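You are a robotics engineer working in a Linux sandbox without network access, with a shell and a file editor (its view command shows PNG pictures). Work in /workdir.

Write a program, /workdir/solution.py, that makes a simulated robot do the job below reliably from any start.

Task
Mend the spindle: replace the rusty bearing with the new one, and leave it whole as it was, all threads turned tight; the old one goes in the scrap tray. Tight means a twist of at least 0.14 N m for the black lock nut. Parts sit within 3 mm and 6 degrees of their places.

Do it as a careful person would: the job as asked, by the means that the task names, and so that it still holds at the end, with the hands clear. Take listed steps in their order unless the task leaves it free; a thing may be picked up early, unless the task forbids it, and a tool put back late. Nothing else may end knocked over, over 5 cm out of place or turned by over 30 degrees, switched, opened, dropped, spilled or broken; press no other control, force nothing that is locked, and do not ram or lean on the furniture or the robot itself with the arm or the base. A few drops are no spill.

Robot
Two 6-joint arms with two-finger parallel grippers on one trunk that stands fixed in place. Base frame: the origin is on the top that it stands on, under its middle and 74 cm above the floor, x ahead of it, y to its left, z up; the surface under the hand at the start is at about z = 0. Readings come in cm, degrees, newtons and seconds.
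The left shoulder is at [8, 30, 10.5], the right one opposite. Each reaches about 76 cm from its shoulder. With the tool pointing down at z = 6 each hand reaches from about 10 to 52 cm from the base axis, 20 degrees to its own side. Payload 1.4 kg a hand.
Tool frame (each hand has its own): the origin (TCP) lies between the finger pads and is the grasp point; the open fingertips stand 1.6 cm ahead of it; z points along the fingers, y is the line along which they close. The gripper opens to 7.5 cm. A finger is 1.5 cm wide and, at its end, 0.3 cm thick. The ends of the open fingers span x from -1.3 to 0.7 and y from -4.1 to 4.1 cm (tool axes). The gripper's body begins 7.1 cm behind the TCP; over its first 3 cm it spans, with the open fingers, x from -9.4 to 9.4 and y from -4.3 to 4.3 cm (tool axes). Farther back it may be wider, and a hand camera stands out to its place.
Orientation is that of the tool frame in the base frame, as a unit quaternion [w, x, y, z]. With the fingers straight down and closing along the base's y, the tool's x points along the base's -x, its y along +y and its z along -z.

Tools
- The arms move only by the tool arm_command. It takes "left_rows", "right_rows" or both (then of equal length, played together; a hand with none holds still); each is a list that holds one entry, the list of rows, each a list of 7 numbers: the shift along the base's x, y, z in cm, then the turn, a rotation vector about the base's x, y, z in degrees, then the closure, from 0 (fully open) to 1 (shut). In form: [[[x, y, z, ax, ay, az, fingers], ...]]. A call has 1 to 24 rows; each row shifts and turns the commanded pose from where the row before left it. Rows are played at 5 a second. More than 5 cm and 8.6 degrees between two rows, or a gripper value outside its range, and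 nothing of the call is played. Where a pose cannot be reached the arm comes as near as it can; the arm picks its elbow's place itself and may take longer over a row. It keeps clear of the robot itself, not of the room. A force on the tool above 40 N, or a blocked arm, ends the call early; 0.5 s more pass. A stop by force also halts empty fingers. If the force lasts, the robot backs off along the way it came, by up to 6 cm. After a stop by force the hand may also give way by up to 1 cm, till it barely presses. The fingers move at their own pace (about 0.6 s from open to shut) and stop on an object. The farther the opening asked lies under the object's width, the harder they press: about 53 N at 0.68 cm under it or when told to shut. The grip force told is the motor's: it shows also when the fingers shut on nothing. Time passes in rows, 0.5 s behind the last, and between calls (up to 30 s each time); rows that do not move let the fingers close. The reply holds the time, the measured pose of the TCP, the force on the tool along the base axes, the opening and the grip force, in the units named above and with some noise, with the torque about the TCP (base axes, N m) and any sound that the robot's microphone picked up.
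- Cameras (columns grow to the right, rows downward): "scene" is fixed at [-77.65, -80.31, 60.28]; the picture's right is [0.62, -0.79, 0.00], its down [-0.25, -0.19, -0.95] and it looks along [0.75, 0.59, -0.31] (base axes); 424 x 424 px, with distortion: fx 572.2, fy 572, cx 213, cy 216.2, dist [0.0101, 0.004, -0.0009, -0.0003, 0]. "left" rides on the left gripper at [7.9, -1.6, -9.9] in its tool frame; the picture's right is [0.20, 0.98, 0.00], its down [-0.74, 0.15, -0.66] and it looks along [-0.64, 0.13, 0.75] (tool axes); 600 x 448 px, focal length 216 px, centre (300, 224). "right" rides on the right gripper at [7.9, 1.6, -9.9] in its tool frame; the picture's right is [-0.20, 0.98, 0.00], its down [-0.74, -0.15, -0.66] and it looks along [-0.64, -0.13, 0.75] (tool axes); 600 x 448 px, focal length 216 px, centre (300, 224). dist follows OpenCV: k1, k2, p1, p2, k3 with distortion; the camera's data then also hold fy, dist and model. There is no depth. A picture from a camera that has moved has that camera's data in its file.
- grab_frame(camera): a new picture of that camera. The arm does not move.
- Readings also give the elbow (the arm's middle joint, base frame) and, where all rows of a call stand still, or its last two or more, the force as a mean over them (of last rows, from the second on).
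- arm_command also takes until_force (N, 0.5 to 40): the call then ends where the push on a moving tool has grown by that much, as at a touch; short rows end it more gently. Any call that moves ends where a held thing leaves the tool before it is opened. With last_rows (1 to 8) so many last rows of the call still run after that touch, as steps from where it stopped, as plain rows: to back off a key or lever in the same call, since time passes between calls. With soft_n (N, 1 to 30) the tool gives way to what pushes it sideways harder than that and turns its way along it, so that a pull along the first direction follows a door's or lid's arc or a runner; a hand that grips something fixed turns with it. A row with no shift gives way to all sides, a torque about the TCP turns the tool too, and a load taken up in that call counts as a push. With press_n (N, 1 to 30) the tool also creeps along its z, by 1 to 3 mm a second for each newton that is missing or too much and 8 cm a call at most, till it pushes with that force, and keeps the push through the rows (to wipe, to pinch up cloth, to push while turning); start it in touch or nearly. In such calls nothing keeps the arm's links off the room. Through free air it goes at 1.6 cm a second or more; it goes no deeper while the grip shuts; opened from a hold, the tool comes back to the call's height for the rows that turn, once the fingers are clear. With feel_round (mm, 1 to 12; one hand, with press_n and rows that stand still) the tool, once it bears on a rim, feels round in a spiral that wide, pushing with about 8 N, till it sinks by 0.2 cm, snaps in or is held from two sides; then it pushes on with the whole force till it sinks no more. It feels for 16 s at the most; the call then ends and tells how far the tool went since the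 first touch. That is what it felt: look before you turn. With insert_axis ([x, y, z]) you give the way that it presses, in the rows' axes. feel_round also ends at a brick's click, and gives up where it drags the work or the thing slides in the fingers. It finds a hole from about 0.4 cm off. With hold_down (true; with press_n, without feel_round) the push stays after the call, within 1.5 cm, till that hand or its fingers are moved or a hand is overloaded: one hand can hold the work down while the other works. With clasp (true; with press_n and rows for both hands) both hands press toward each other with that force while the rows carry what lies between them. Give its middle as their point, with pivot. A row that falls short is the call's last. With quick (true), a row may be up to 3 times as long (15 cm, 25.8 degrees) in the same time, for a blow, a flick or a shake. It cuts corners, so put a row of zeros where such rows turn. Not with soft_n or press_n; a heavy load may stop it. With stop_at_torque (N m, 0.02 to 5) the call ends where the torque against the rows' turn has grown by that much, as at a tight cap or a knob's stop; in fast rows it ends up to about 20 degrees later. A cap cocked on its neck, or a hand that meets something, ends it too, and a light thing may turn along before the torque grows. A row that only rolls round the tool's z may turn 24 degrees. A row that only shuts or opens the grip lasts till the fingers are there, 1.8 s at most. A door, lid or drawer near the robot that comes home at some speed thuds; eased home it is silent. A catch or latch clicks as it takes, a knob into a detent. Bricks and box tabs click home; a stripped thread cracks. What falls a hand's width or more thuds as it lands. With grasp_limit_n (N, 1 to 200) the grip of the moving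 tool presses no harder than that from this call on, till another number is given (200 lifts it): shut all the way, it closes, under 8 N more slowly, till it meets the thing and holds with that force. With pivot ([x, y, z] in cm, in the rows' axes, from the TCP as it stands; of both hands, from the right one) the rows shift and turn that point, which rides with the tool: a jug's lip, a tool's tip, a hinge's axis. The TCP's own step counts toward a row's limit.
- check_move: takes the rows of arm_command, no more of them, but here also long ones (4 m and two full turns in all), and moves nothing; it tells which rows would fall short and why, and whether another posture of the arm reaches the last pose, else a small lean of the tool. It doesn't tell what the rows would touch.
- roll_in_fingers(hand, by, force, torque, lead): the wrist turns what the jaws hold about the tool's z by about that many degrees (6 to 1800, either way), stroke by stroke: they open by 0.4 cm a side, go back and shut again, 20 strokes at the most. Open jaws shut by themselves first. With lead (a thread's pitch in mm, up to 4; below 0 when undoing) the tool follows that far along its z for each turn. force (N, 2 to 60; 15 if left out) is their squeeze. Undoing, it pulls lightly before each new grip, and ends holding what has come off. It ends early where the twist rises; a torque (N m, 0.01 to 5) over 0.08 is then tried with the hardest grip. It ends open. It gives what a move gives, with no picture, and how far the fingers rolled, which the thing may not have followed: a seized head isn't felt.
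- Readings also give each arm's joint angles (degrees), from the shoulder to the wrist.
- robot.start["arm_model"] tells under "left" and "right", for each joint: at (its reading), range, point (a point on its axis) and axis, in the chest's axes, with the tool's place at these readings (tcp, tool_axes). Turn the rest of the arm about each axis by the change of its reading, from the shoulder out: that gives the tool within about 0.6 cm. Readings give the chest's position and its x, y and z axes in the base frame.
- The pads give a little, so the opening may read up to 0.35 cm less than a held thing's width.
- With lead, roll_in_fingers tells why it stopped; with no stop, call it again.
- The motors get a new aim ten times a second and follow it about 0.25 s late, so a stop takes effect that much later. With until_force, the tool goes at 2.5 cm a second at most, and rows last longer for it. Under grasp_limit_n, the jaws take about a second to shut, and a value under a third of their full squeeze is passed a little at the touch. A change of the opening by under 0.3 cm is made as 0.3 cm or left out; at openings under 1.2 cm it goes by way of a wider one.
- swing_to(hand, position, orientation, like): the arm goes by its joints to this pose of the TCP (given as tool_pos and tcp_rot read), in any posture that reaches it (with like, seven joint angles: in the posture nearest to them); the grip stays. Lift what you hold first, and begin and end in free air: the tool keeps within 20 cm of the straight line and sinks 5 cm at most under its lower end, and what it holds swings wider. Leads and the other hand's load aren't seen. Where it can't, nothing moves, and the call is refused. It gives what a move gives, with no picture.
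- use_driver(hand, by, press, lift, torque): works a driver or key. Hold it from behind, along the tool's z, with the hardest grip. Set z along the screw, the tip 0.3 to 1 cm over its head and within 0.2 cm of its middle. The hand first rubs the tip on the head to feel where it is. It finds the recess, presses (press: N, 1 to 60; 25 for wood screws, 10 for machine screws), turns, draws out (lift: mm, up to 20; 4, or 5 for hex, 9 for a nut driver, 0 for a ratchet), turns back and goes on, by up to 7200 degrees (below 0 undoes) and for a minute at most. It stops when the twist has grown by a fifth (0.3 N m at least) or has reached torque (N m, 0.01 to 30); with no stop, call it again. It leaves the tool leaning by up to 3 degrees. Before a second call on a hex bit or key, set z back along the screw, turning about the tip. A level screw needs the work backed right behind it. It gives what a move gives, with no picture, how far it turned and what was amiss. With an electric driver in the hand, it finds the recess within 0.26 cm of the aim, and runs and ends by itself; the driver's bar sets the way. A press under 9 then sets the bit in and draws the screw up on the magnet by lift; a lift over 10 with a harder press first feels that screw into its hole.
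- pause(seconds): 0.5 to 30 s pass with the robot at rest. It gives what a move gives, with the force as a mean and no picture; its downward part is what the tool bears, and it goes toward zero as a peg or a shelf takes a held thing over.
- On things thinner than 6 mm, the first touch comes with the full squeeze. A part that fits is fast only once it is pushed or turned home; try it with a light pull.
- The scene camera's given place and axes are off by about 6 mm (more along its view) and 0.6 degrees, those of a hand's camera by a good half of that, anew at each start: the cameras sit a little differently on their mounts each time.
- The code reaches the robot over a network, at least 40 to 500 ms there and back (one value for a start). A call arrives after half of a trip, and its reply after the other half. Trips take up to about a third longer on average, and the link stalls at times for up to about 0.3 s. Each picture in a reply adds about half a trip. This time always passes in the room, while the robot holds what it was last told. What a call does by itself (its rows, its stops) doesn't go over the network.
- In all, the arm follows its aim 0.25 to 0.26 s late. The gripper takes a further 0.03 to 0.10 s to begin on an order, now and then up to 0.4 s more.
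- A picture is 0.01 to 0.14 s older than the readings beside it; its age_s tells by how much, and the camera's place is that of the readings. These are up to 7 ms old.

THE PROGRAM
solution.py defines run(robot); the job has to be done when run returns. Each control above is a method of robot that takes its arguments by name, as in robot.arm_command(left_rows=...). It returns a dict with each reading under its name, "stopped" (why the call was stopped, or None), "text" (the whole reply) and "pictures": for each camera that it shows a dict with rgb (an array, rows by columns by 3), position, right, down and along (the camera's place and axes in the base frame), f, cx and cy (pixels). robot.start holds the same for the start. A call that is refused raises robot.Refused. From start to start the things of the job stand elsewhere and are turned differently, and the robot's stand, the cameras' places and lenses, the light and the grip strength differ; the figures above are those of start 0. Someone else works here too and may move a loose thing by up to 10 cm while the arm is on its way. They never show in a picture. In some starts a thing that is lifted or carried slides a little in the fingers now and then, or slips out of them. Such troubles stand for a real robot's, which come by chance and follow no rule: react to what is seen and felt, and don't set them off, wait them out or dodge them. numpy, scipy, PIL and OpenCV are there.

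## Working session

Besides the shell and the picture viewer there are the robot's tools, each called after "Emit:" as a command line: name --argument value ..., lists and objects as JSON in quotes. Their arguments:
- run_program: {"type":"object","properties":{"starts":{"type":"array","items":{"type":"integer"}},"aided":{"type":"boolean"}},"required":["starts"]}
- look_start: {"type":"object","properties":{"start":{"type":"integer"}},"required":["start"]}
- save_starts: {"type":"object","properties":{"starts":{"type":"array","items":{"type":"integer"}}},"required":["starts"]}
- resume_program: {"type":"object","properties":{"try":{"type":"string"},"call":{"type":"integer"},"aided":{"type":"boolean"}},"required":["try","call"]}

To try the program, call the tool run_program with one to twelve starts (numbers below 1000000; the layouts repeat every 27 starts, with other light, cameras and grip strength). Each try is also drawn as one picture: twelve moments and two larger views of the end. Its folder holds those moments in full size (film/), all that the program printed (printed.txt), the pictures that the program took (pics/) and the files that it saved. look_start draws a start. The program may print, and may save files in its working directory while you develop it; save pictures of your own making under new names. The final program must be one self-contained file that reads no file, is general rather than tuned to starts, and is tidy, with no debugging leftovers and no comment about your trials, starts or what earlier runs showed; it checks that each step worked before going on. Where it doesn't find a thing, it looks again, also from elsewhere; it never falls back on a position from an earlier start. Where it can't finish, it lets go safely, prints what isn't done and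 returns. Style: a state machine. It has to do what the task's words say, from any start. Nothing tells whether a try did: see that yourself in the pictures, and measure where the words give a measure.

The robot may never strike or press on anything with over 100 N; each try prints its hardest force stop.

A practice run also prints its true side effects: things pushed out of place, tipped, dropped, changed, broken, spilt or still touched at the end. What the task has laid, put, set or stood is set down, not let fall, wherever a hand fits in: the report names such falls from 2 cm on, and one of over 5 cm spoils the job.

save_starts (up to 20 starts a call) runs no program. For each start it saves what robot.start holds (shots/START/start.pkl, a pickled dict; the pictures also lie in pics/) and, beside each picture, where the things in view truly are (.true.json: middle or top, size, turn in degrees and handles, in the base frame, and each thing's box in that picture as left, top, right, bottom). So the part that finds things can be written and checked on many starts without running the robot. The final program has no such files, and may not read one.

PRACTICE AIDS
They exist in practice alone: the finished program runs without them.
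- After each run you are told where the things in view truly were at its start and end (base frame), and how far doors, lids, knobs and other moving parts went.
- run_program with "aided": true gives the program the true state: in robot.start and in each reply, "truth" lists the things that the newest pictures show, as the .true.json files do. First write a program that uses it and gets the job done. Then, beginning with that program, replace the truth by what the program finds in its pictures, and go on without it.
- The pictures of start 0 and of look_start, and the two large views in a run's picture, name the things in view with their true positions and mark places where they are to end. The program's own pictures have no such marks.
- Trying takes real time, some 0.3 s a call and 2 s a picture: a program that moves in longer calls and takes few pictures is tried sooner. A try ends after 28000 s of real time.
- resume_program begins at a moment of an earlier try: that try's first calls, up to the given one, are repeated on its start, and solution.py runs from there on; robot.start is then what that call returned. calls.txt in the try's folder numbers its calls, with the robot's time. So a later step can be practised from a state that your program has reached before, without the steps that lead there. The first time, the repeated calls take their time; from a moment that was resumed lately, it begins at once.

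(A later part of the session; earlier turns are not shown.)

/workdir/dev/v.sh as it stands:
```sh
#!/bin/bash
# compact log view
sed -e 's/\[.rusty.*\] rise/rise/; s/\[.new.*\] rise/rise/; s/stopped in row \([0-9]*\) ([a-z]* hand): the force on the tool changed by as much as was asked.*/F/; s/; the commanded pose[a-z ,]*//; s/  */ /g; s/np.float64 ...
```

```bash
cd /workdir && dev/v.sh runs/021_start1036/log.txt | awk '/== take_off call 12/{p=1} /== take_off call 16/{p=0} /== pick call 23/{p=1} /== put_on/{if(p&&n++)exit} p' | cut -c1-200 | grep -v "^ STOP"; sed -n '133,135p' runs/021_start1036/calls.txt | cut -c1-400; grep -h "STOP 13[345]" runs/021_start1036/log.txt | cut -c1-300
```

```text
== take_off call 124 t 273.2 left rise 0.00 load None cpu 31
 spindle 126 True sup 0.68/617 [-0.03 -0.05 -0.08 0.22 -0.21 -0.06] S [15.23 -5.65 -3.7]
 shaft 126 toothed pulley [0. 0.08 12.15] rate 0.78 
 slide 127 True 15 miss [0.15 -0.2 -0.14] tcp-S [0.02 0.3 16.1] lag [-0.51 0.1 0.22] F [1.3 -4.4 2.7] w 6.08/0
 spindle 128 True sup 0.69/640 [0.04 -0. -0.09 0.1 -0.16 0.03] S [15.23 -5.65 -3.71]
 settle 129 1 miss [0.05 -0.01 -0.12]
 slide 130 True 12 miss [0.1 -0.22 0.09] tcp-S [-0.03 0.29 14.23] lag [-0.37 0.17 0.16] F [1.9 -4.1 1.1] w 6.08/0
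 settle 131 1 miss [0.02 0.01 -0.04]
 grip toothed pulley dw -0.17 [-0.12 0. 1.26] pitch 24.9
 slide 133 False 14 miss [-0.03 -0.04 -4.98] load-S [-0.05 -0.01 12.11] lag [-0.56 0.44 0.2] F [0.4 -4.4 3.6] w 4.43/54
 slide 134 False 18 miss [-0.03 -0.05 -4.91] load-S [-0.05 0.05 12.16] lag [-0.56 0.44 0.21] F [0. -1.9 1.4] w 4.39/53
 slide 135 False 22 miss [-0.04 -0.05 -4.82] load-S [-0.09 0.19 12.21] lag [-0.53 0.39 0.37] F [-1.1 -0.9 1.] w 4.39/53
 held 136 True rate 0.60 sup 0.69/95 [-0.08 -0.01 0.23 -6.22] p [-0.15 -0.01 1.02] pitch 18.7 load-S [-0.09 0.15 12.45] lag [-0.53 0.39 0.37] F [-1.1 -0.9 1.] w 4.39/53 
!!! take_off: the toothed pulley did not come clear of the shaft
== recover call 136 t 293.1 left rise 0.00 load toothed pulley cpu 32
 slide 137 False 25 miss [0.05 -0.15 -2.56] load-S [-0.12 0.27 14.96] lag [0. 0. 0.] F [-0.6 -1.4 -2.1] w 4.36/51
== park call 137 t 296.2 left rise 0.00 load toothed pulley cpu 32
 plan (array([31., 26., 0.]), (0.0)) call 138
 held 140 True rate 0.75 sup 0.79/94 [0.04 0. -0.05 -9.48] p [-0.18 -0.01 1.09] pitch 9.2 load [31.19 25.92 8.89] lag [0.03 0.06 -0.75] F [2.5 -0.5 1.6] w 4.36/51 
 slide 141 True 15 miss [-0.32 0.02 0.38] load [30.7 26.02 1.88] lag [-0.04 0.09 -0.94] F [-0.7 -0.5 0.8] w 4.36/52
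 settle 142 1 miss [0.17 -0.09 0.28]
 slide 143 True 9 miss [0.08 -0. 0.34] load [31.1 25.99 -0.16] lag [-0.18 0.14 -0.99] F [-0.7 -1.1 3.7] w 4.36/52
 release load [31.1 25.99 -0.16] lag [-0.18 0.14 -0.99] F [-0.7 -1.1 3.7] w 4.36/52 lag6 -0.4 Tz 0.07
 match 147 toothed pulley [30.87 26.04 -0.14] from [31.1 25.99 -0.16] rate 0.93 sup 0.86/111 
== take_off call 147 t 313.9 left rise 0.00 load None cpu 33
 spindle 149 True sup 0.67/547 [-0.04 -0.02 -0.01 0.1 -0.11 -0.11] S [15.23 -5.66 -3.72]
 shaft 149 flinger ring [-0.08 0. 11.25] rate 0.72 
 slide 150 True 15 miss [0.05 -0.08 0.47] tcp-S [-0.08 0.43 14.86] lag [-0.1 -0.01 -0.96] F [0.2 -0.5 1.9] w 6.48/0
 spindle 151 True sup 0.69/601 [0.06 0.05 -0.07 0.15 -0.09 0.06] S [15.23 -5.66 -3.72]
 settle 152 1 miss [0.02 0. 0.18]
 slide 153 True 12 miss [-0.07 -0.07 0.12] tcp-S [-0.2 0.44 13.1] lag [-0.24 0.07 -1.11] F [0.7 0.2 2.4] w 6.48/0
 settle 153 0 miss [-0.07 -0.07 0.12]
 grip flinger ring dw -0.28 [0.23 0. 1.45] pitch 25.3
 slide 155 True 14 miss [0.17 -0.16 0.08] load-S [0.18 -0.16 17.18] lag [0.13 0.15 -0.46] F [-1.3 2.6 -2.4] w 4.72/51
 held 156 True rate 0.69 sup 0.70/98 [0.1 0.01 0.04 -0.89] p [0.12 0.01 1.45] pitch 24.4 load-S [0.22 -0.26 17.23] lag [0.13 0.15 -0.46] F [-1.3 2.6 -2.4] w 4.72/51 
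== park call 156 t 331.8 left rise 0.00 load flinger ring cpu 33
 plan (array([30.5, 34. , 0.]), (0.0)) call 157
 held 159 True rate 0.75 sup 0.74/98 [0.02 0.02 -0.02 -0.13] p [0.11 0.03 1.47] pitch 24.3 load [30.73 34. 8.37] lag [-0.14 -0.03 -0.71] F [0.7 1. 2.1] w 4.72/50 
 slide 160 True 15 miss [-0.08 0.04 0.18] load [30.43 34.05 1.68] lag [-0.06 -0.05 -0.64] F [0.8 -0.4 2.2] w 4.72/50
 settle 160 0 miss [-0.08 0.04 0.48]
 slide 161 True 9 miss [0.13 0.02 0.32] load [30.64 34.02 -0.18] lag [-0.22 -0.07 -0.87] F [-0.4 1.8 5.6] w 4.72/50
 release load [30.64 34.02 -0.18] lag [-0.22 -0.07 -0.87] F [-0.4 1.8 5.6] w 4.72/50 lag6 -0.2 Tz 0.0
 match 165 flinger ring [30.42 34.07 -0.25] from [30.64 34.02 -0.18] rate 0.80 sup 0.71/116 
== pick call 235 t 473.7 right [] rise 0.00 load None cpu 39
 plan (25, (0.0)) call 237
 match 239 new bearing [28.5 0.07 -0.15] from [29.84 1.33 -0.2] rate 0.82 sup 0.75/190 
 match 241 new bearing None from [28.5 0.07 -0.15] rate 0.06 sup 0.75/190 
!!! pick: the new bearing is not where it was
== recover call 241 t 484.5 left [] rise 0.00 load None cpu 40
 slide 243 True 25 miss [0.02 -0.13 -0.33] tcp [28.4 0.4 4.67] lag [-0.19 -0.1 0.82] F [-1.1 2. -1.6] w 7.31/0
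== find_part call 243 t 487.8 left [] rise 0.00 load None cpu 40
 match 245 new bearing [24.28 -3.15 -0.13] from [24.33 -3.36 0.] rate 0.84 sup 0.67/191 
== pick call 245 t 489.5 left [] rise 0.00 load None cpu 40
 plan (-24, (-50.0)) call 247
 slide 248 False None miss [-1.2 -21.49 10.9] tcp [23.31 -24.62 20.27] lag [0. 0. 0.] F [-1.4 -1.8 -2.9] w 6.52/0
!!! pick: the right arm was stopped on its way
== recover call 248 t 496.3 right [] rise 0.00 load None cpu 40
 slide 250 True 25 miss [0. 0.01 -0.] tcp [23.32 -24.5 20.31] lag [-0.01 -0.12 -0.03] F [-0.6 -0.2 -1.] w 7.31/0
== pick call 250 t 499.3 right [] rise 0.00 load None cpu 40
 plan (-24, (-50.0)) call 251
 slide 252 False None miss [-1.37 -19.33 10.62] tcp [23.14 -22.46 19.99] lag [0. 0. 0.] F [-1.4 -1.4 -3.3] w 6.52/0
!!! pick: the right arm was stopped on its way
== recover call 252 t 500.8 right [] rise 0.00 load None cpu 40
 slide 254 True 25 miss [0.01 0.01 0.01] tcp [23.24 -22.42 20.03] lag [-0.09 -0.04 -0.04] F [-2.5 -2.1 -2.6] w 7.31/0
== pick call 254 t 503.8 right [] rise 0.00 load None cpu 41
 plan (-24, (-50.0)) call 255
 match 257 new bearing [24.13 -3.59 0.11] from [24.28 -3.15 -0.13] rate 0.98 sup 0.97/180 
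 match 259 new bearing [24.28 -3.58 0.16] from [24.13 -3.59 0.11] rate 0.97 sup 0.89/180 
 settle 260 1 miss [-0.14 -0.1 -0.35]
 slide 261 True 12 miss [0.26 0.12 0.44] tcp [24.77 -3.44 2.6] lag [-0.12 -0.45 -1.06] F [-0.2 0.6 2.4] w 6.52/0
 settle 262 1 miss [-0. 0.15 -0.03]
 grip new bearing dw -0.16 [-0.33 -0. 1.26] pitch -23.9
 held 265 True rate 0.96 sup 0.89/166 [0.05 -0.01 -0.05 -2.14] p [-0.39 -0.01 1.29] pitch -26.1 load [24.4 -3.42 2.28] lag [0.07 -0.01 1.32] F [0.4 0.7 -4.] w 4.54/55 
== park call 265 t 518.1 right [] rise 0.00 load new bearing cpu 42
 plan (array([9.5, -60.5, 0.]), (-20.0)) call 269
 held 272 True rate 0.89 sup 0.86/164 [-0.22 0. -0.44 0.85] p [-0.39 -0.01 1.78] pitch -25.2 load [9.17 -60.97 7.22] lag [0.22 0.09 0.23] F [-1.1 4.7 -2.1] w 4.50/53 
 slide 273 True 15 miss [0.02 0.01 -0.2] load [9.5 -60.47 1.3] lag [0.14 0.05 0.36] F [-2.1 9.1 -1.9] w 4.50/53
 settle 273 0 miss [0.02 0.01 0.1]
 slide 274 False 9 miss [0.13 0.1 1.07] load [9.63 -60.38 0.58] lag [0.1 -0.01 -0.] F [1.3 -3.9 0.1] w 4.50/53
 release load [9.63 -60.38 0.58] lag [0.1 -0.01 -0.] F [1.3 -3.9 0.1] w 4.50/53 lag6 0.0 Tz 0.02
 match 278 new bearing [9.46 -60.39 0.45] from [9.63 -60.38 0.58] rate 0.93 sup 0.87/181 
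== pick call 278 t 540.3 right [] rise 0.00 load None cpu 44
 plan (25, (-0.0)) call 279
 match 281 new bearing [9.54 -60.76 0.34] from [9.46 -60.39 0.45] rate 0.88 sup 0.71/190 
 match 283 new bearing [9.62 -60.77 0.35] from [9.54 -60.76 0.34] rate 0.85 sup 0.63/190 
 settle 284 1 miss [0.01 0.06 -0.34]
 slide 285 True 12 miss [-0.05 0.06 -0.2] tcp [9.51 -60.2 2.29] lag [0.09 0.09 -0.25] F [0.3 -0.6 2.1] w 6.48/0
 settle 287 2 miss [0.04 -0.02 -0.03]
 grip new bearing dw -0.09 [0.17 -0. 1.49] pitch 25.3
 held 290 True rate 0.84 sup 0.64/183 [0.06 -0.01 0.06 -0.71] p [0.09 -0.01 1.46] pitch 24.6 load [9.75 -60.73 2.98] lag [-0.02 -0.4 1.14] F [-0.4 -2.3 -3.9] w 4.61/59 
== put_on call 290 t 554.8 right [] rise 0.00 load new bearing cpu 45
 spindle 293 True sup 0.68/464 [-0.05 -0.04 -0.06 -0.14 0.12 -0.04] S [15.23 -5.68 -3.77]
 held 293 True rate 0.72 sup 0.55/175 [-0.24 -0.01 -0.02 1.22] p [0.31 -0.02 1.38] pitch 25.8 load-S [-0.47 -0.79 16.17] lag [0.4 0.49 0.38] F [-2.3 -5.9 -6.2] w 4.46/52 
 settle 298 5 miss [0.08 -0.05 0.03]
 spindle 299 True sup 0.65/420 [-0.11 0.01 -0.02 0.02 0.09 0.35] S [15.23 -5.69 -3.77]
 held 299 True rate 0.73 sup 0.61/175 [-0.02 -0. 0.03 0.07] p [0.32 -0.03 1.35] pitch 25.8 load-S [-0.1 -0.03 16.68] lag [0.07 -0.11 0.54] F [-0.5 0.4 -3.] w 4.46/52 
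 settle 300 1 miss [0.06 -0.03 -0.02]
 slide 301 True None miss [-0.06 -0.17 -0.24] load-S [-0.06 -0.18 14.84] lag [0.09 0.2 0.33] F [0.8 1.8 1.9] w 4.46/52
 slide 302 True None miss [-0.07 -0.03 -0.02] load-S [-0.06 -0.01 13.62] lag [0.17 0.02 0.02] F [1.4 2.5 1.5] w 4.46/52
 slide 303 True None miss [-0.03 -0.03 -0.28] load-S [-0.02 -0.02 12.14] lag [0.32 0. -0.11] F [-0.2 0.5 0.7] w 4.46/52
 slide 304 True None miss [0.04 -0.03 -0.4] load-S [0.03 -0.05 10.54] lag [0.24 0. -0.17] F [-0.7 0.5 0.3] w 4.46/53
 slide 305 True None miss [-0.06 0. -0.02] load-S [-0.05 0. 9.32] lag [0.16 -0.02 0.01] F [2.5 3.3 1.5] w 4.46/52
 slide 306 True None miss [-0.02 0.02 -0.1] load-S [-0.01 0.04 8.02] lag [0.03 -0.02 -0.3] F [0.9 0.7 1.5] w 4.46/52
 slide 307 True None miss [-0. 0.02 0.58] load-S [0. 0.04 7.4] lag [0.03 -0.05 -1.11] F [-0.8 -0.5 10.8] w 4.46/52
 release load-S [0. 0.04 7.4] lag [0.03 -0.05 -1.11] F [-0.8 -0.5 10.8] w 4.46/52 lag6 -0.1 Tz -0.05
 spindle 311 True sup 0.63/441 [-0.04 -0.03 -0.02 -0.08 0.05 0.03] S [15.23 -5.7 -3.77]
 shaft 311 new bearing [0. -0.08 7.3] rate 0.78 
== pick call 311 t 590.8 right rise 0.00 load None cpu 46
 plan (25, (20.0)) call 314
 match 316 spacer sleeve [15.79 8.61 0.17] from [15.65 8.57 0.17] rate 0.79 sup 0.69/89 
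 match 318 spacer sleeve [15.7 8.53 0.17] from [15.79 8.61 0.17] rate 0.77 sup 0.71/89 
 settle 319 1 miss [-0.03 0.02 -0.12]
 slide 320 True 12 miss [0.13 0.03 -0.09] tcp [15.47 8.93 2.02] lag [-0.18 0.1 -0.28] F [-0.5 0.2 2.6] w 4.79/0
 settle 320 0 miss [0.13 0.03 -0.09]
 grip spacer sleeve dw -0.16 [0.04 -0. 1.24] pitch 25.4
 held 323 True rate 0.71 sup 0.71/72 [0.06 0. -0.03 -0.39] p [-0. 0. 1.29] pitch 25.0 load [15.78 8.56 2.93] lag [-0.04 -0.1 0.58] F [0.8 -0.2 -2.5] w 2.84/56 
133 288.7 s arm_command
134 290.7 s arm_command
135 293.1 s arm_command
      STOP 133 stopped in row 3 (left hand): the force on the tool changed by as much as was asked; the commanded pose now lies on the row's line, as far along as the tool got []
      STOP 134 stopped in row 5 (left hand): the force on the tool changed by as much as was asked; the commanded pose now lies on the row's line, as far along as the tool got []
      STOP 135 stopped in row 5 (left hand): the force on the tool changed by as much as was asked; the commanded pose now lies on the row's line, as far along as the tool got []
```

```bash
cd /workdir && for s in runs/01[67]_start* runs/02[01]_start*; do dev/v.sh $s/log.txt | grep -v "^ STOP" | awk -v s=$(basename $s) '/^==/{st=$2} /^ grip/{g=$0;n=0} st=="take_off" && /slide [0-9]+ (False 14|.* 18 |.* 22 )/{ if(!n++) print s, g; print "    " $0}' ; done | cut -c1-170; cat runs/01[67]_start*/log.txt runs/02[01]_start*/log.txt | grep -c "True 14 miss"
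```

```text
016_start1  grip red bearing dw -0.20 [0.21 0. 1.33] pitch 25.4
     slide 201 False 14 miss [-0.04 0.07 -3.95] load-S [-0.04 0.07 13.15] lag [0. 0. 0.] F [0.1 0.9 0.6] w 3.12/0
021_start1002  grip flinger ring dw -0.21 [-0.01 0. 1.34] pitch 25.1
     slide 147 True 18 miss [0.13 0.04 -0.4] load-S [0.14 0.05 16.7] lag [-0.41 -0.1 0.42] F [0.6 2.1 -3.4] w 4.79/51
021_start1036  grip toothed pulley dw -0.17 [-0.12 0. 1.26] pitch 24.9
     slide 133 False 14 miss [-0.03 -0.04 -4.98] load-S [-0.05 -0.01 12.11] lag [-0.56 0.44 0.2] F [0.4 -4.4 3.6] w 4.43/54
     slide 134 False 18 miss [-0.03 -0.05 -4.91] load-S [-0.05 0.05 12.16] lag [-0.56 0.44 0.21] F [0. -1.9 1.4] w 4.39/53
     slide 135 False 22 miss [-0.04 -0.05 -4.82] load-S [-0.09 0.19 12.21] lag [-0.53 0.39 0.37] F [-1.1 -0.9 1.] w 4.39/53
021_start52  grip red bearing dw -0.15 [0.23 0. 1.17] pitch 24.9
     slide 176 True 18 miss [0.04 -0.11 -0.23] load-S [0.04 -0.09 16.86] lag [0.06 -0.34 1.03] F [-0.5 0.5 -2.9] w 4.05/47
289
```

```bash
cd /workdir && ls && wc -l src/*.py && cat mk.sh && cat dev/ed.py && cat src/f_job.py
```

```text
__pycache__
dev
log.pkl
mk.sh
pics
runs
shots
solution.py
src
src_015
src_017
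src_020
src_021
src_old
start0
tab.py
  133 src/a_geometry.py
  158 src/b_shapes.py
  280 src/c_vision.py
  365 src/d_arm.py
   60 src/e_bench.py
  592 src/f_job.py
 1588 total
#!/bin/bash
cat src/*.py "$@" > solution.py; python3 -m py_compile solution.py
def sub(path, old, new, n=1):
    s=open(path).read()
    assert s.count(old)>=1, (path, old)
    assert n!=1 or s.count(old)==1, (path, old, s.count(old))
    open(path,'w').write(s.replace(old,new))
def between(path,a,b,new):
    s=open(path).read();i=s.index(a);j=s.index(b,i+1)
    open(path,'w').write(s[:i]+new+s[j:])
A='src/d_arm.py';J='src/f_job.py';V='src/c_vision.py';B='src/e_bench.py';S='src/b_shapes.py';H='dev/h.py';Gm='src/a_geometry.py'


# --------------------------------------------------------------------------------------- job

class Job:
    """The state machine. Each state is a method that checks its own result and returns the next state."""

    PITCH = 25           # the tool's lean that keeps the gripper's body off the shaft
    SWEEP = 110          # half of one stroke on the nut
    TWIST = .33          # N m that the nut is tightened with, beyond the wrist's friction
    PATIENCE = 6         # how often one step may fail

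    def __init__(self, robot):
        self.calibration = Calibration()
        self.left, self.right = (Arm(robot, hand, self.calibration) for hand in ("left", "right"))
        self.arm, self.bench = self.left, Bench(self.calibration)
        self.stack, self.rise = [RUSTY] + MENDED[1:], 0.      # rise: of the top part, above its seat
        self.spindle_seen, self.calibrated, self.missing = False, set(), [NEW]
        self.lookouts = cycle(product((65, 40, 85, 55), (self.left, self.right)))
        self.nut_engaged, self.scrapped, self.tight = True, False, False
        self.troubles, self.failures = (Trouble, robot.Refused), Counter()

    def run(self):
        state = self.retract
        while state:
            try:
                state = state()
            except self.troubles as trouble:
                print("%s: %s" % (state.__name__, trouble))
                step = self.step(state)
                self.failures[step] += 1
                hopeless = self.failures[step] >= self.PATIENCE or sum(self.failures.values()) > 6 * self.PATIENCE
                state = self.give_up if hopeless else self.recover

    def step(self, state):
        """What tells one use of a state from the others."""
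        return state.__name__, len(self.stack), self.scrapped

    # what the states share

    @property
    def spindle(self):
        return self.calibration.spindle().p

    def on_shaft(self, level):
        return self.spindle + UP * level

    def nearest_arms(self, place):
        return sorted((self.left, self.right), key=lambda arm: arm.reach(place))

    def next_part(self):
        """The part to be taken from the bench next, if any."""
        if RUSTY in self.stack or NUT in self.stack:
            return None
        return MENDED[len(self.stack)] if self.scrapped else RUSTY

    def overview(self, arm, bearing):
        return arm.facing(arm.point(17, bearing, 21), 18)

    def rest(self, arm):
        arm.travel(self.overview(arm, 0))

    def use(self, arm):
        """Makes this the working arm, after the other has drawn back."""
        if arm is not self.arm:
            self.rest(self.arm)
            self.arm = arm
        return arm

    def sight_spindle(self):
        """Takes a picture and calibrates the working arm by the spindle in it."""
        for _ in range(2):
            view = self.arm.look()
            if self.arm.locate_spindle(view, spindle_solid(self.stack, self.rise)):
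                return view
        raise Trouble("the spindle does not look as expected")

    def height_on_shaft(self, view, part, lowest):
        """Where a part is seen on the shaft (the middle of its underside), or None."""
        frame, shaft = view.camera.inverse(), Solid([(*self.spindle[:2], .85, 0, SHAFT_TOP)])
        hidden = lambda points: view.behind_fingers(points) | shaft.blocks(view.camera.apply(points), view.camera.p)
        best, found = .3, None
        for level in np.arange(lowest - .2, SHAFT_TOP + .2, .5):
            aside = within(.7 if level > SHAFT_TOP - .5 else .08, .08)
            places = self.on_shaft(level) + lattice(aside, aside, np.arange(0, .5, .05))
            scores = view.rate(part_solid(part), frame, places + UP * part.height / 2, hidden)
            scores -= .1 * span(places, self.spindle)
            if scores.max() > best:
                best, found = scores.max(), places[scores.argmax()]
        return found

    def check_grip(self):
        arm = self.arm
        if not arm.spans(arm.load.part):
            raise Trouble("the %s has left the fingers" % arm.load.part.name)

    def plan(self, arm, options, width, spared=None):
        """The first of some (pose, ...) options that keeps clear of things and that the arm can reach."""
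        rooms = [self.bench.clearance(option[0], width, spared) for option in options]
        spare = .7 + .3 * self.failures[self.step(self.pick)]
        for least, most in ((1.2, np.inf), (.4, 1.2)):
            for option, room in zip(options, rooms):
                if least <= room <= most and arm.can_reach(option[0], spare):
                    return option
        return None

    def swivels(self, arm):
        return [arm.side * swivel for swivel in (0, 20, 35, 50, -30, 70, -60, 95, -90)]

    def hover(self, place, swivel):
        """Brings the held part to a place in the air and takes a picture from there."""
        self.arm.travel(self.arm.placing(place, swivel))
        self.check_grip()
        view = self.arm.look()
        self.arm.locate_load(view)
        return view

    def lay_down(self, place, swivel, width):
        """Lowers the held part till it bears at a place, lets go, and notes where it then lies."""
        arm, part = self.arm, self.arm.load.part
        arm.slide(arm.placing(place + 1.5 * UP, swivel), until_force=15)
        arm.settle(arm.placing(place + 1.2 * UP, swivel), .3, .5, 2)
        for depth in (.5, .5, 1., 1.5):
            self.check_grip()
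            arm.slide(arm.placing(place - depth * UP, swivel), pace=.4, until_force=9)
            height = arm.load_place[2] - place[2]
            if .25 - depth < height < .6:
                break
        if height > 1.2:
            raise Trouble("something is in the way of the " + part.name)
        laid = arm.load_place
        arm.release(width)
        self.missing.append(part)
        arm.slide(arm.pose.shifted(4.5 * UP))
        view = arm.look()
        found = view.match_part(part, laid, 1.5)
        if found is None:
            raise Trouble("the %s is not where it was laid" % part.name)
        self.record(part, found, view)

    # states

    def retract(self):
        """Draws both hands back from where they start, narrow and outward, so that they hook nothing."""
        for arm in (self.right, self.left):
            arm.set_opening(1.5)
            aside = arm.pose.shifted([-2, 2.5 * arm.side, 1])
            if not arm.slide(aside, self.overview(arm, 10 * arm.side)):
                raise Trouble("the %s arm was stopped on its way" % arm.hand)
            arm.set_opening(arm.OPEN)
        return self.decide

    def decide(self):
        """Chooses the next step from where the parts are."""
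        load, top = self.arm.load, self.stack[-1] if self.stack else None
        if not self.spindle_seen:
            return self.find_spindle
        if len(self.calibrated) < 2:
            return self.calibrate
        if load and load.part is RUSTY:
            return self.scrap
        if load:
            return self.put_on if load.part is self.next_part() and abs(load.pitch - self.PITCH) < 5 else self.park
        if not self.bench.tray:
            return self.find_tray
        if self.missing:
            return self.find_part
        if RUSTY in self.stack:
            return self.unscrew if self.nut_engaged else self.take_off
        if top and self.rise > (THREAD_LENGTH + .25 if top is NUT else .25):
            return self.take_off
        if top is not NUT:
            return self.pick
        return self.finish if self.tight else self.screw

    def find_spindle(self):
        """Looks for the spindle with either hand, from other bearings each time, and once more facing it."""
        for _ in range(6):
            bearing, arm = next(self.lookouts)
            if self.spot_spindle(arm, -arm.side * bearing) and self.spot_spindle(arm, arm.bearing(self.spindle)):
                self.spindle_seen = True
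                return self.decide
        raise Trouble("the spindle was not found")

    def spot_spindle(self, arm, bearing):
        """Begins the calibration afresh with what looks most like the spindle from above a bearing."""
        def support(place):
            self.calibration.restart(place)
            return arm.locate_spindle(view, spindle_solid(self.stack))

        self.use(arm).travel(self.overview(arm, bearing))
        view = arm.look()
        places = [place + [0, 0, quarter] for place in view.spindle_places() for quarter in (0, 90)]
        return places and support(max(places, key=support)) and support(self.calibration.x[:3])

    def calibrate(self):
        """Looks at the spindle from several poses with one arm, and over that arm's side of the bench."""
        arm = self.use(self.arm if self.arm.hand not in self.calibrated else
                       self.left if self.arm is self.right else self.right)
        arm.travel(self.overview(arm, arm.bearing(self.spindle)))
        arm.locate_spindle(arm.look(), spindle_solid(self.stack))
        matched = 0
        for back, aside, z, pitch, swivel in ((4, 0, 21.5, 20, 0), (0, 2, 20.5, 25, -30), (2, -2, 20, 18, 35)):
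            point = arm.point(arm.reach(self.spindle) - back, arm.bearing(self.spindle) + 2 * aside, z)
            arm.slide(arm.facing(point, pitch, swivel))
            matched += arm.locate_spindle(arm.look(), spindle_solid(self.stack)) > 0
        if matched < 2 or not arm.mount_known:
            self.spindle_seen, self.calibrated = False, set()
            raise Trouble("the %s arm could not be calibrated" % arm.hand)
        self.calibrated.add(arm.hand)
        self.survey()
        return self.decide

    def survey(self):
        """Looks over the working arm's side of the bench."""
        for bearing in (-55, -5, 45):
            self.arm.travel(self.overview(self.arm, self.arm.side * bearing))
            self.take_stock(self.arm.look())

    def take_stock(self, view):
        """Notes the bare bench, the tray and the missing parts in a view from above."""
        self.bench.note(view)
        self.bench.tray = self.bench.tray or view.find_tray()
        for part in list(self.missing):
            place = view.search_part(part, self.bench.places.values())
            if place is not None:
                self.record(part, place, view)

    def record(self, part, place, view):
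        """Notes where a part was seen to lie. The rusty bearing is done with once it lies in the tray."""
        self.missing.remove(part)
        if part is RUSTY and view.is_in_tray(place):
            self.scrapped = True
        else:
            self.bench.places[part] = place

    def search(self, arms, found):
        """Looks over the bench, first from above, then toward the arms' feet, then far out, till found()."""
        def poses(arm):
            bearings = sorted(arm.side * np.arange(-90, 91, 45), key=lambda b: abs(b - arm.bearing(arm.pose.p)))
            yield [arm.facing(arm.point(17, b, 16), 4) for b in bearings]
            yield [arm.facing(arm.point(20, arm.side * b, 15), 0, arm.side * swivel)
                   for b, swivel in ((-10, -100), (-40, -100), (-25, 0), (-50, 100), (0, 100))]
            yield [arm.facing(arm.point(21, b, 27), 35) for b in bearings]

        for stage, arm in product(range(3), arms):
            for pose in list(poses(self.use(arm)))[stage]:
                if self.bench.clearance(pose, arm.OPEN) > 2:
                    arm.travel(pose)
                    self.take_stock(arm.look())
                    if found():
                        return True
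        return False

    def find_tray(self):
        if not self.search([self.right, self.left], lambda: self.bench.tray):
            raise Trouble("the scrap tray was not found")
        return self.decide

    def find_part(self):
        """Looks for a missing part on the shaft and all over the bench."""
        arm, part = self.arm, self.missing[0]
        arm.opening = arm.OPEN
        if arm.pose.p[2] < 10:
            arm.travel(Pose(at_height(arm.pose.p, 10), arm.pose.R))
        view = arm.look()
        self.take_stock(view)
        if part in self.missing and not any(other.seat >= part.seat for other in self.stack):
            arm.travel(arm.gripping(self.on_shaft(SHAFT_TOP + 2.2), 0, self.PITCH))
            view = self.sight_spindle()
            floor = self.stack[-1].seat + self.stack[-1].height if self.stack else RUSTY.seat
            place = self.height_on_shaft(view, part, floor)
            if place is not None and view.has_colour(part, place):
                self.missing.remove(part)
                self.stack.append(part)
                self.rise = place[2] - part.seat
                return self.decide
            self.take_stock(view)
        arms = sorted((self.left, self.right), key=lambda other: other is not arm)
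        if part in self.missing and not self.search(arms, lambda: part not in self.missing):
            raise Trouble("the %s was not found" % part.name)
        return self.decide

    def reach_round_nut(self):
        """Brings the nearer hand upright round the nut."""
        arm = self.use(self.nearest_arms(self.spindle)[0])
        arm.opening = 2 * NUT.radius + 2
        arm.travel(arm.facing(self.on_shaft(arm.HIGH), 12))
        self.sight_spindle()
        arm.settle(arm.facing(self.on_shaft(arm.HIGH - .6), 8), .25, .5, 2)
        if not arm.slide(arm.facing(self.nut_grip(), 0), pace=1, until_force=15):
            raise Trouble("the fingers met something on their way round the nut")
        self.measure_nut()
        return arm

    def nut_grip(self):
        return self.on_shaft(NUT.seat + self.rise * .85 + 1.2)

    def measure_nut(self):
        place = self.height_on_shaft(self.sight_spindle(), NUT, NUT.seat)
        if place is None:
            raise Trouble("the nut was not seen")
        self.rise = np.clip(place[2] - NUT.seat, 0, THREAD_LENGTH)

    def stroke(self, way, squeeze, step=13., press=0., **options):
        """One stroke on the nut, undoing (1) or doing up (-1). Returns its angle and whether it ran to its end."""
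        arm = self.arm
        arm.twist(self.nut_grip(), -way * self.SWEEP)
        arm.settle(arm.facing(self.nut_grip(), 0, -way * self.SWEEP), .2, .3, 2)
        start, arm.opening = arm.swivel(), 2 * NUT.radius - squeeze
        ended = arm.twist(self.nut_grip(), way * self.SWEEP, way * .09 - press, step, **options)
        angle, gripped = abs(arm.swivel() - start), arm.spans(NUT)
        arm.opening = 2 * NUT.radius + 1.5
        if not gripped:
            raise Trouble("the fingers missed the nut")
        self.rise = np.clip(self.rise + way * angle / 360 * THREAD_PITCH, 0, THREAD_LENGTH)
        return angle, ended

    def leave_nut(self):
        arm = self.arm
        arm.opening = 2 * NUT.radius + 2
        arm.twist(self.nut_grip(), 0)
        arm.slide(arm.facing(self.on_shaft(arm.HIGH + .5), 14))

    def unscrew(self):
        """Turns the nut off its thread; it stays lying on the shaft."""
        self.reach_round_nut()
        needed = max(360, (THREAD_LENGTH - self.rise) / THREAD_PITCH * 360 + 150)
        for count in range(18):
            needed -= self.stroke(1, 1. if self.rise < .15 else .5)[0]
            if count % 3 == 2 or needed < 0:
                self.measure_nut()
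            if needed < 0 and self.rise > THREAD_LENGTH - .17:
                self.leave_nut()
                self.nut_engaged = False
                return self.decide
        raise Trouble("the nut does not come off")

    def take_off(self):
        """Lifts the top part off the shaft."""
        part = self.stack[-1]
        arm = self.use(self.nearest_arms(self.bench.tray.p)[0] if part is RUSTY else self.parking_arm())
        grasp = lambda place: arm.gripping(place, part.gap, self.PITCH)
        overhang = self.stack[-2].radius - part.radius if len(self.stack) > 1 else 0
        arm.opening = 2 * part.radius + (min(1.5, 2 * overhang - .5) if overhang > .6 else 1.5)
        arm.travel(grasp(self.on_shaft(max(SHAFT_TOP, part.seat + self.rise + part.height) + 1)))
        place = self.height_on_shaft(self.sight_spindle(), part, min(part.seat, part.seat + self.rise))
        if place is None:
            self.missing.append(self.stack.pop())
            self.rise = 0.
            raise Trouble("the %s is not on the shaft" % part.name)
        balanced = place[2] > SHAFT_TOP - .2
        self.rise = place[2] - part.seat if abs(place[2] - part.seat - self.rise) > .3 else self.rise
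        offset = at_height((place - self.spindle) * balanced, part.seat + self.rise)
        arm.slide(grasp(self.spindle + offset + (part.height + .5) * UP), pace=1.5, until_force=15)
        self.sight_spindle()
        arm.settle(grasp(self.spindle + offset + (part.height + .1) * UP), .2, .4, 2)
        goal = grasp(self.spindle + offset)
        arm.slide(goal, pace=.5, until_force=12)
        arm.settle(goal, .15, .12)
        if np.linalg.norm(goal.p - arm.pose.p) > .45:
            raise Trouble("the fingers did not get round the " + part.name)
        arm.grip(part, self.spindle + offset)
        for force in (14, 18, 22):
            arm.slide(arm.placing(self.on_shaft(SHAFT_TOP + 1.1)), pace=1, until_force=force)
            if arm.load_place[2] > SHAFT_TOP + .5 or not arm.spans(part):
                break
            if part is NUT and arm.load_place[2] < NUT.seat + self.rise + .4 and force > 15:
                arm.release(2 * part.radius + 1.5)
                self.nut_engaged = RUSTY in self.stack
                raise Trouble("the nut is still on its thread")
        self.stack.pop()
        self.rise = 0.
        self.check_grip()
        if not arm.locate_load(arm.look()) or arm.load_place[2] < SHAFT_TOP + .2:
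            raise Trouble("the %s did not come clear of the shaft" % part.name)
        return self.decide

    def parking_arm(self):
        """The arm on the side away from the tray."""
        return self.nearest_arms(self.bench.tray.p)[1]

    def park(self):
        """Lays the held part on a bare spot of the bench."""
        arm, part = self.arm, self.arm.load.part
        width = 2 * part.radius + 1.4
        for _ in range(4):
            options = [(arm.placing(spot, swivel), spot, swivel)
                       for spot in self.bench.spots(arm) for swivel in self.swivels(arm)[:3]]
            option = self.plan(arm, options, width)
            if option is None:
                self.survey()
                raise Trouble("there is no room for the " + part.name)
            _, spot, swivel = option
            view = self.hover(spot + 8 * UP, swivel)
            self.bench.note(view)
            if self.bench.is_bare(view, spot):
                self.lay_down(spot, swivel, width)
                return self.decide
        raise Trouble("no bare spot was found for the " + part.name)

    def scrap(self):
        """Lays the rusty bearing in the tray, looking for the tray again on the way down."""
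        arm, width = self.arm, 2 * RUSTY.radius + .9
        if not self.bench.tray and not self.search([arm], lambda: self.bench.tray):
            raise Trouble("the scrap tray was not found")
        tray = self.bench.tray
        floor = sorted(lattice([-1, 0, 1], [-2.2, 0, 2.2], [TRAY_FLOOR]), key=np.linalg.norm)
        options = [(arm.placing(tray.apply(spot), swivel), spot, swivel) for spot in floor for swivel in self.swivels(arm)]
        option = self.plan(arm, options, width)
        if option is None:
            raise Trouble("the scrap tray cannot be reached")
        _, spot, swivel = option
        self.bench.tray = self.hover(tray.apply(spot) + 9 * UP, swivel).find_tray() or tray
        if span(self.bench.tray.p, tray.p) > 2:
            raise Trouble("the scrap tray is not where it was")
        place = at_height(tray.apply(spot) + self.bench.tray.p - tray.p, TRAY_FLOOR)
        if not self.hover(place + 4.5 * UP, swivel).is_in_tray(place):
            self.bench.tray = None
            raise Trouble("the scrap tray is not under the hand")
        self.lay_down(place, swivel, width)
        return self.decide

    def plan_grasp(self, part):
        """An arm, a lean and a swivel for taking a part from the bench, at the working lean if it can be."""
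        place, width = self.bench.places[part], 2 * part.radius + 1.8
        arms = self.nearest_arms(self.bench.tray.p if part is RUSTY else place)
        for arm in (arm for arm in arms if arm.reach(place) < 48):
            self.use(arm)
            if arm.reach(place) < 23:
                arm.travel(self.overview(arm, arm.bearing(place)))
            options = [(arm.gripping(place, part.gap, pitch, swivel), pitch, swivel)
                       for pitch in (self.PITCH, 12, 0, -12, -24) for swivel in self.swivels(arm)]
            option = self.plan(arm, options, width, part)
            if option:
                return arm, option[1], option[2]
        raise Trouble("the %s cannot be reached" % part.name)

    def pick(self):
        """Takes the next part from the bench, looking for it again on the way down."""
        part = self.next_part()
        arm, pitch, swivel = self.plan_grasp(part)
        grasp = lambda height: arm.gripping(self.bench.places[part] + height * UP, part.gap, pitch, swivel)
        arm.opening = 2 * part.radius + 1.8
        for height, reach in ((7.5, 2.4), (3., 1.)):
            arm.travel(grasp(height))
            expected = self.bench.places.pop(part)
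            found = arm.look().match_part(part, expected, reach)
            if found is None:
                self.missing.append(part)
                raise Trouble("the %s is not where it was" % part.name)
            self.bench.places[part] = found
        arm.settle(grasp(part.height + .4), .2, .4, 3)
        arm.slide(grasp(0), pace=.5, until_force=12)
        arm.settle(grasp(0), .18, .12)
        if np.linalg.norm(grasp(0).p - arm.pose.p) > .5:
            raise Trouble("the fingers did not get round the " + part.name)
        arm.grip(part, self.bench.places[part])
        del self.bench.places[part]
        arm.slide(arm.pose.shifted(3 * UP))
        self.check_grip()
        if not arm.locate_load(arm.look()):
            raise Trouble("the %s was not seen in the fingers" % part.name)
        return self.decide

    def aim(self, level):
        """Looks at the shaft and the held part, and brings the part over the shaft at a level."""
        arm = self.arm
        self.check_grip()
        if not arm.locate_load(self.sight_spindle()):
            raise Trouble("the %s was not seen in the fingers" % arm.load.part.name)
        arm.settle(arm.placing(self.on_shaft(level)), .07, .15, 5)

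    def feel_for_shaft(self, radius):
        """Bears down lightly and circles, so that the held part drops over what it rests on."""
        arm = self.arm
        below = self.on_shaft(arm.load_place[2] - .45)
        spiral = [below + turn(UP * 45 * k) @ [radius * min(1, (k + 2) / 14), 0, 0] for k in range(21)]
        arm.play(arm.leading(arm.route([arm.placing(point) for point in spiral + [below]])))

    def lower_onto(self, seat):
        """Lowers the held part along the shaft in steps too short to press hard, feeling round where it catches."""
        arm, catches = self.arm, 0
        low_enough = min(seat + .35, SHAFT_TOP - .28)
        while arm.load_place[2] > low_enough and catches < (3 if arm.load_place[2] > SHAFT_TOP - .25 else 6):
            goal = max(arm.load_place[2] - 1.2, seat - .45)
            arm.slide(arm.placing(self.on_shaft(goal)), pace=.5)
            self.check_grip()
            if arm.load_place[2] > max(goal + .6, low_enough):
                self.feel_for_shaft(.25 + .08 * (catches % 3))
                catches += 1
        if arm.load_place[2] > min(seat + 1.2, SHAFT_TOP - .25):
            raise Trouble("the %s does not go down the shaft" % arm.load.part.name)

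    def put_on(self):
        """Slips the held part over the shaft and lets it go on its seat."""
        arm, part = self.arm, self.arm.load.part
        seat = part.seat + (THREAD_LENGTH if part is NUT else 0)
        arm.travel(arm.placing(self.on_shaft(SHAFT_TOP + 1.2)))
        self.aim(SHAFT_TOP + .65)
        self.aim(SHAFT_TOP + .3)
        if abs(arm.load.pitch - self.PITCH) > 5:
            return self.decide
        self.lower_onto(seat)
        arm.release(2 * part.radius + 1.4)
        self.missing.append(part)
        arm.slide(arm.gripping(self.on_shaft(max(SHAFT_TOP, seat + part.height) + 1.2), 0, self.PITCH))
        view = arm.look()
        arm.locate_spindle(view, spindle_solid(self.stack + [part], seat - part.seat))
        place = self.height_on_shaft(view, part, part.seat)
        if place is None:
            raise Trouble("the %s is not on the shaft" % part.name)
        self.missing.remove(part)
        self.stack.append(part)
        self.rise = place[2] - part.seat
        if place[2] > seat + .25:
            raise Trouble("the %s is not on its seat" % part.name)
        self.rise = seat - part.seat
        return self.decide

    def screw(self):
        """Runs the nut down its thread."""
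        self.reach_round_nut()
        for count in range(20):
            starting, near = self.rise > THREAD_LENGTH - .2, self.rise < .15
            _, ended = self.stroke(-1, .5, 8 if near else 13, .3 * starting, stop_at_torque=.15)
            if not ended or near or count % 3 == 2:
                self.arm.release(self.arm.opening)
                self.measure_nut()
            if not ended and self.rise < .22:
                return self.tighten
        raise Trouble("the nut does not run down")

    def tighten(self):
        """Turns the nut on in small steps till it resists with the twist wanted."""
        arm = self.arm
        arm.twist(self.nut_grip(), 85)
        arm.twist(self.nut_grip(), 70, step=4)
        friction = abs(arm.torque)
        arm.settle(arm.facing(self.nut_grip(), 0, 70), .12, .2)
        arm.set_opening(2 * NUT.radius - 1.1)
        if not arm.spans(NUT):
            raise Trouble("the fingers missed the nut")
        goal, twist = arm.swivel(), 0
        while twist < self.TWIST and goal > -40:
            goal -= 3 if twist < .15 else 1.5
            arm.play([arm.joints_for(arm.facing(self.nut_grip(), 0, goal), arm.q)])
            twist = arm.torque - friction
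        arm.release(2 * NUT.radius + 2)
        self.measure_nut()
        self.leave_nut()
        if twist < self.TWIST or self.rise > .25:
            raise Trouble("the nut is not tight")
        self.rise, self.tight = 0., True
        return self.decide

    def recover(self):
        """Finds out whether the hand still holds its part, and lifts it clear."""
        arm = self.arm
        if arm.load and not arm.spans(arm.load.part):
            self.missing.append(arm.load.part)
            arm.load = None
        if not arm.load:
            arm.set_opening(max(arm.width + .8, arm.opening))
        at_spindle = span(arm.pose.p, self.spindle) < 5
        arm.slide(arm.pose.shifted(UP * max(0, arm.HIGH - arm.pose.p[2] if at_spindle else 5 - arm.pose.p[2])),
                  pace=1, until_force=25)
        return self.decide

    def finish(self):
        self.rest(self.arm)
        print("The spindle is mended and the rusty bearing is in the scrap tray.")

    def give_up(self):
        """Sets down what is held, draws the hand back and says what is left to do."""
        arm = self.arm
        with suppress(*self.troubles):
            if arm.load:
                self.park()
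        with suppress(*self.troubles):
            if arm.load:
                arm.slide(arm.pose.shifted(-UP * (arm.load_place[2] + .5)), pace=.5, until_force=12)
                arm.release(2 * arm.load.part.radius + 1.4)
        with suppress(*self.troubles):
            self.rest(arm)
        undone = [] if self.scrapped else ["the rusty bearing is not in the scrap tray"]
        undone += ["the %s is not on the spindle" % part.name for part in MENDED if part not in self.stack]
        print("Not done: " + "; ".join(undone + ["the lock nut has not been tightened"] * (not self.tight)) + ".")


def run(robot):
    Job(robot).run()
```

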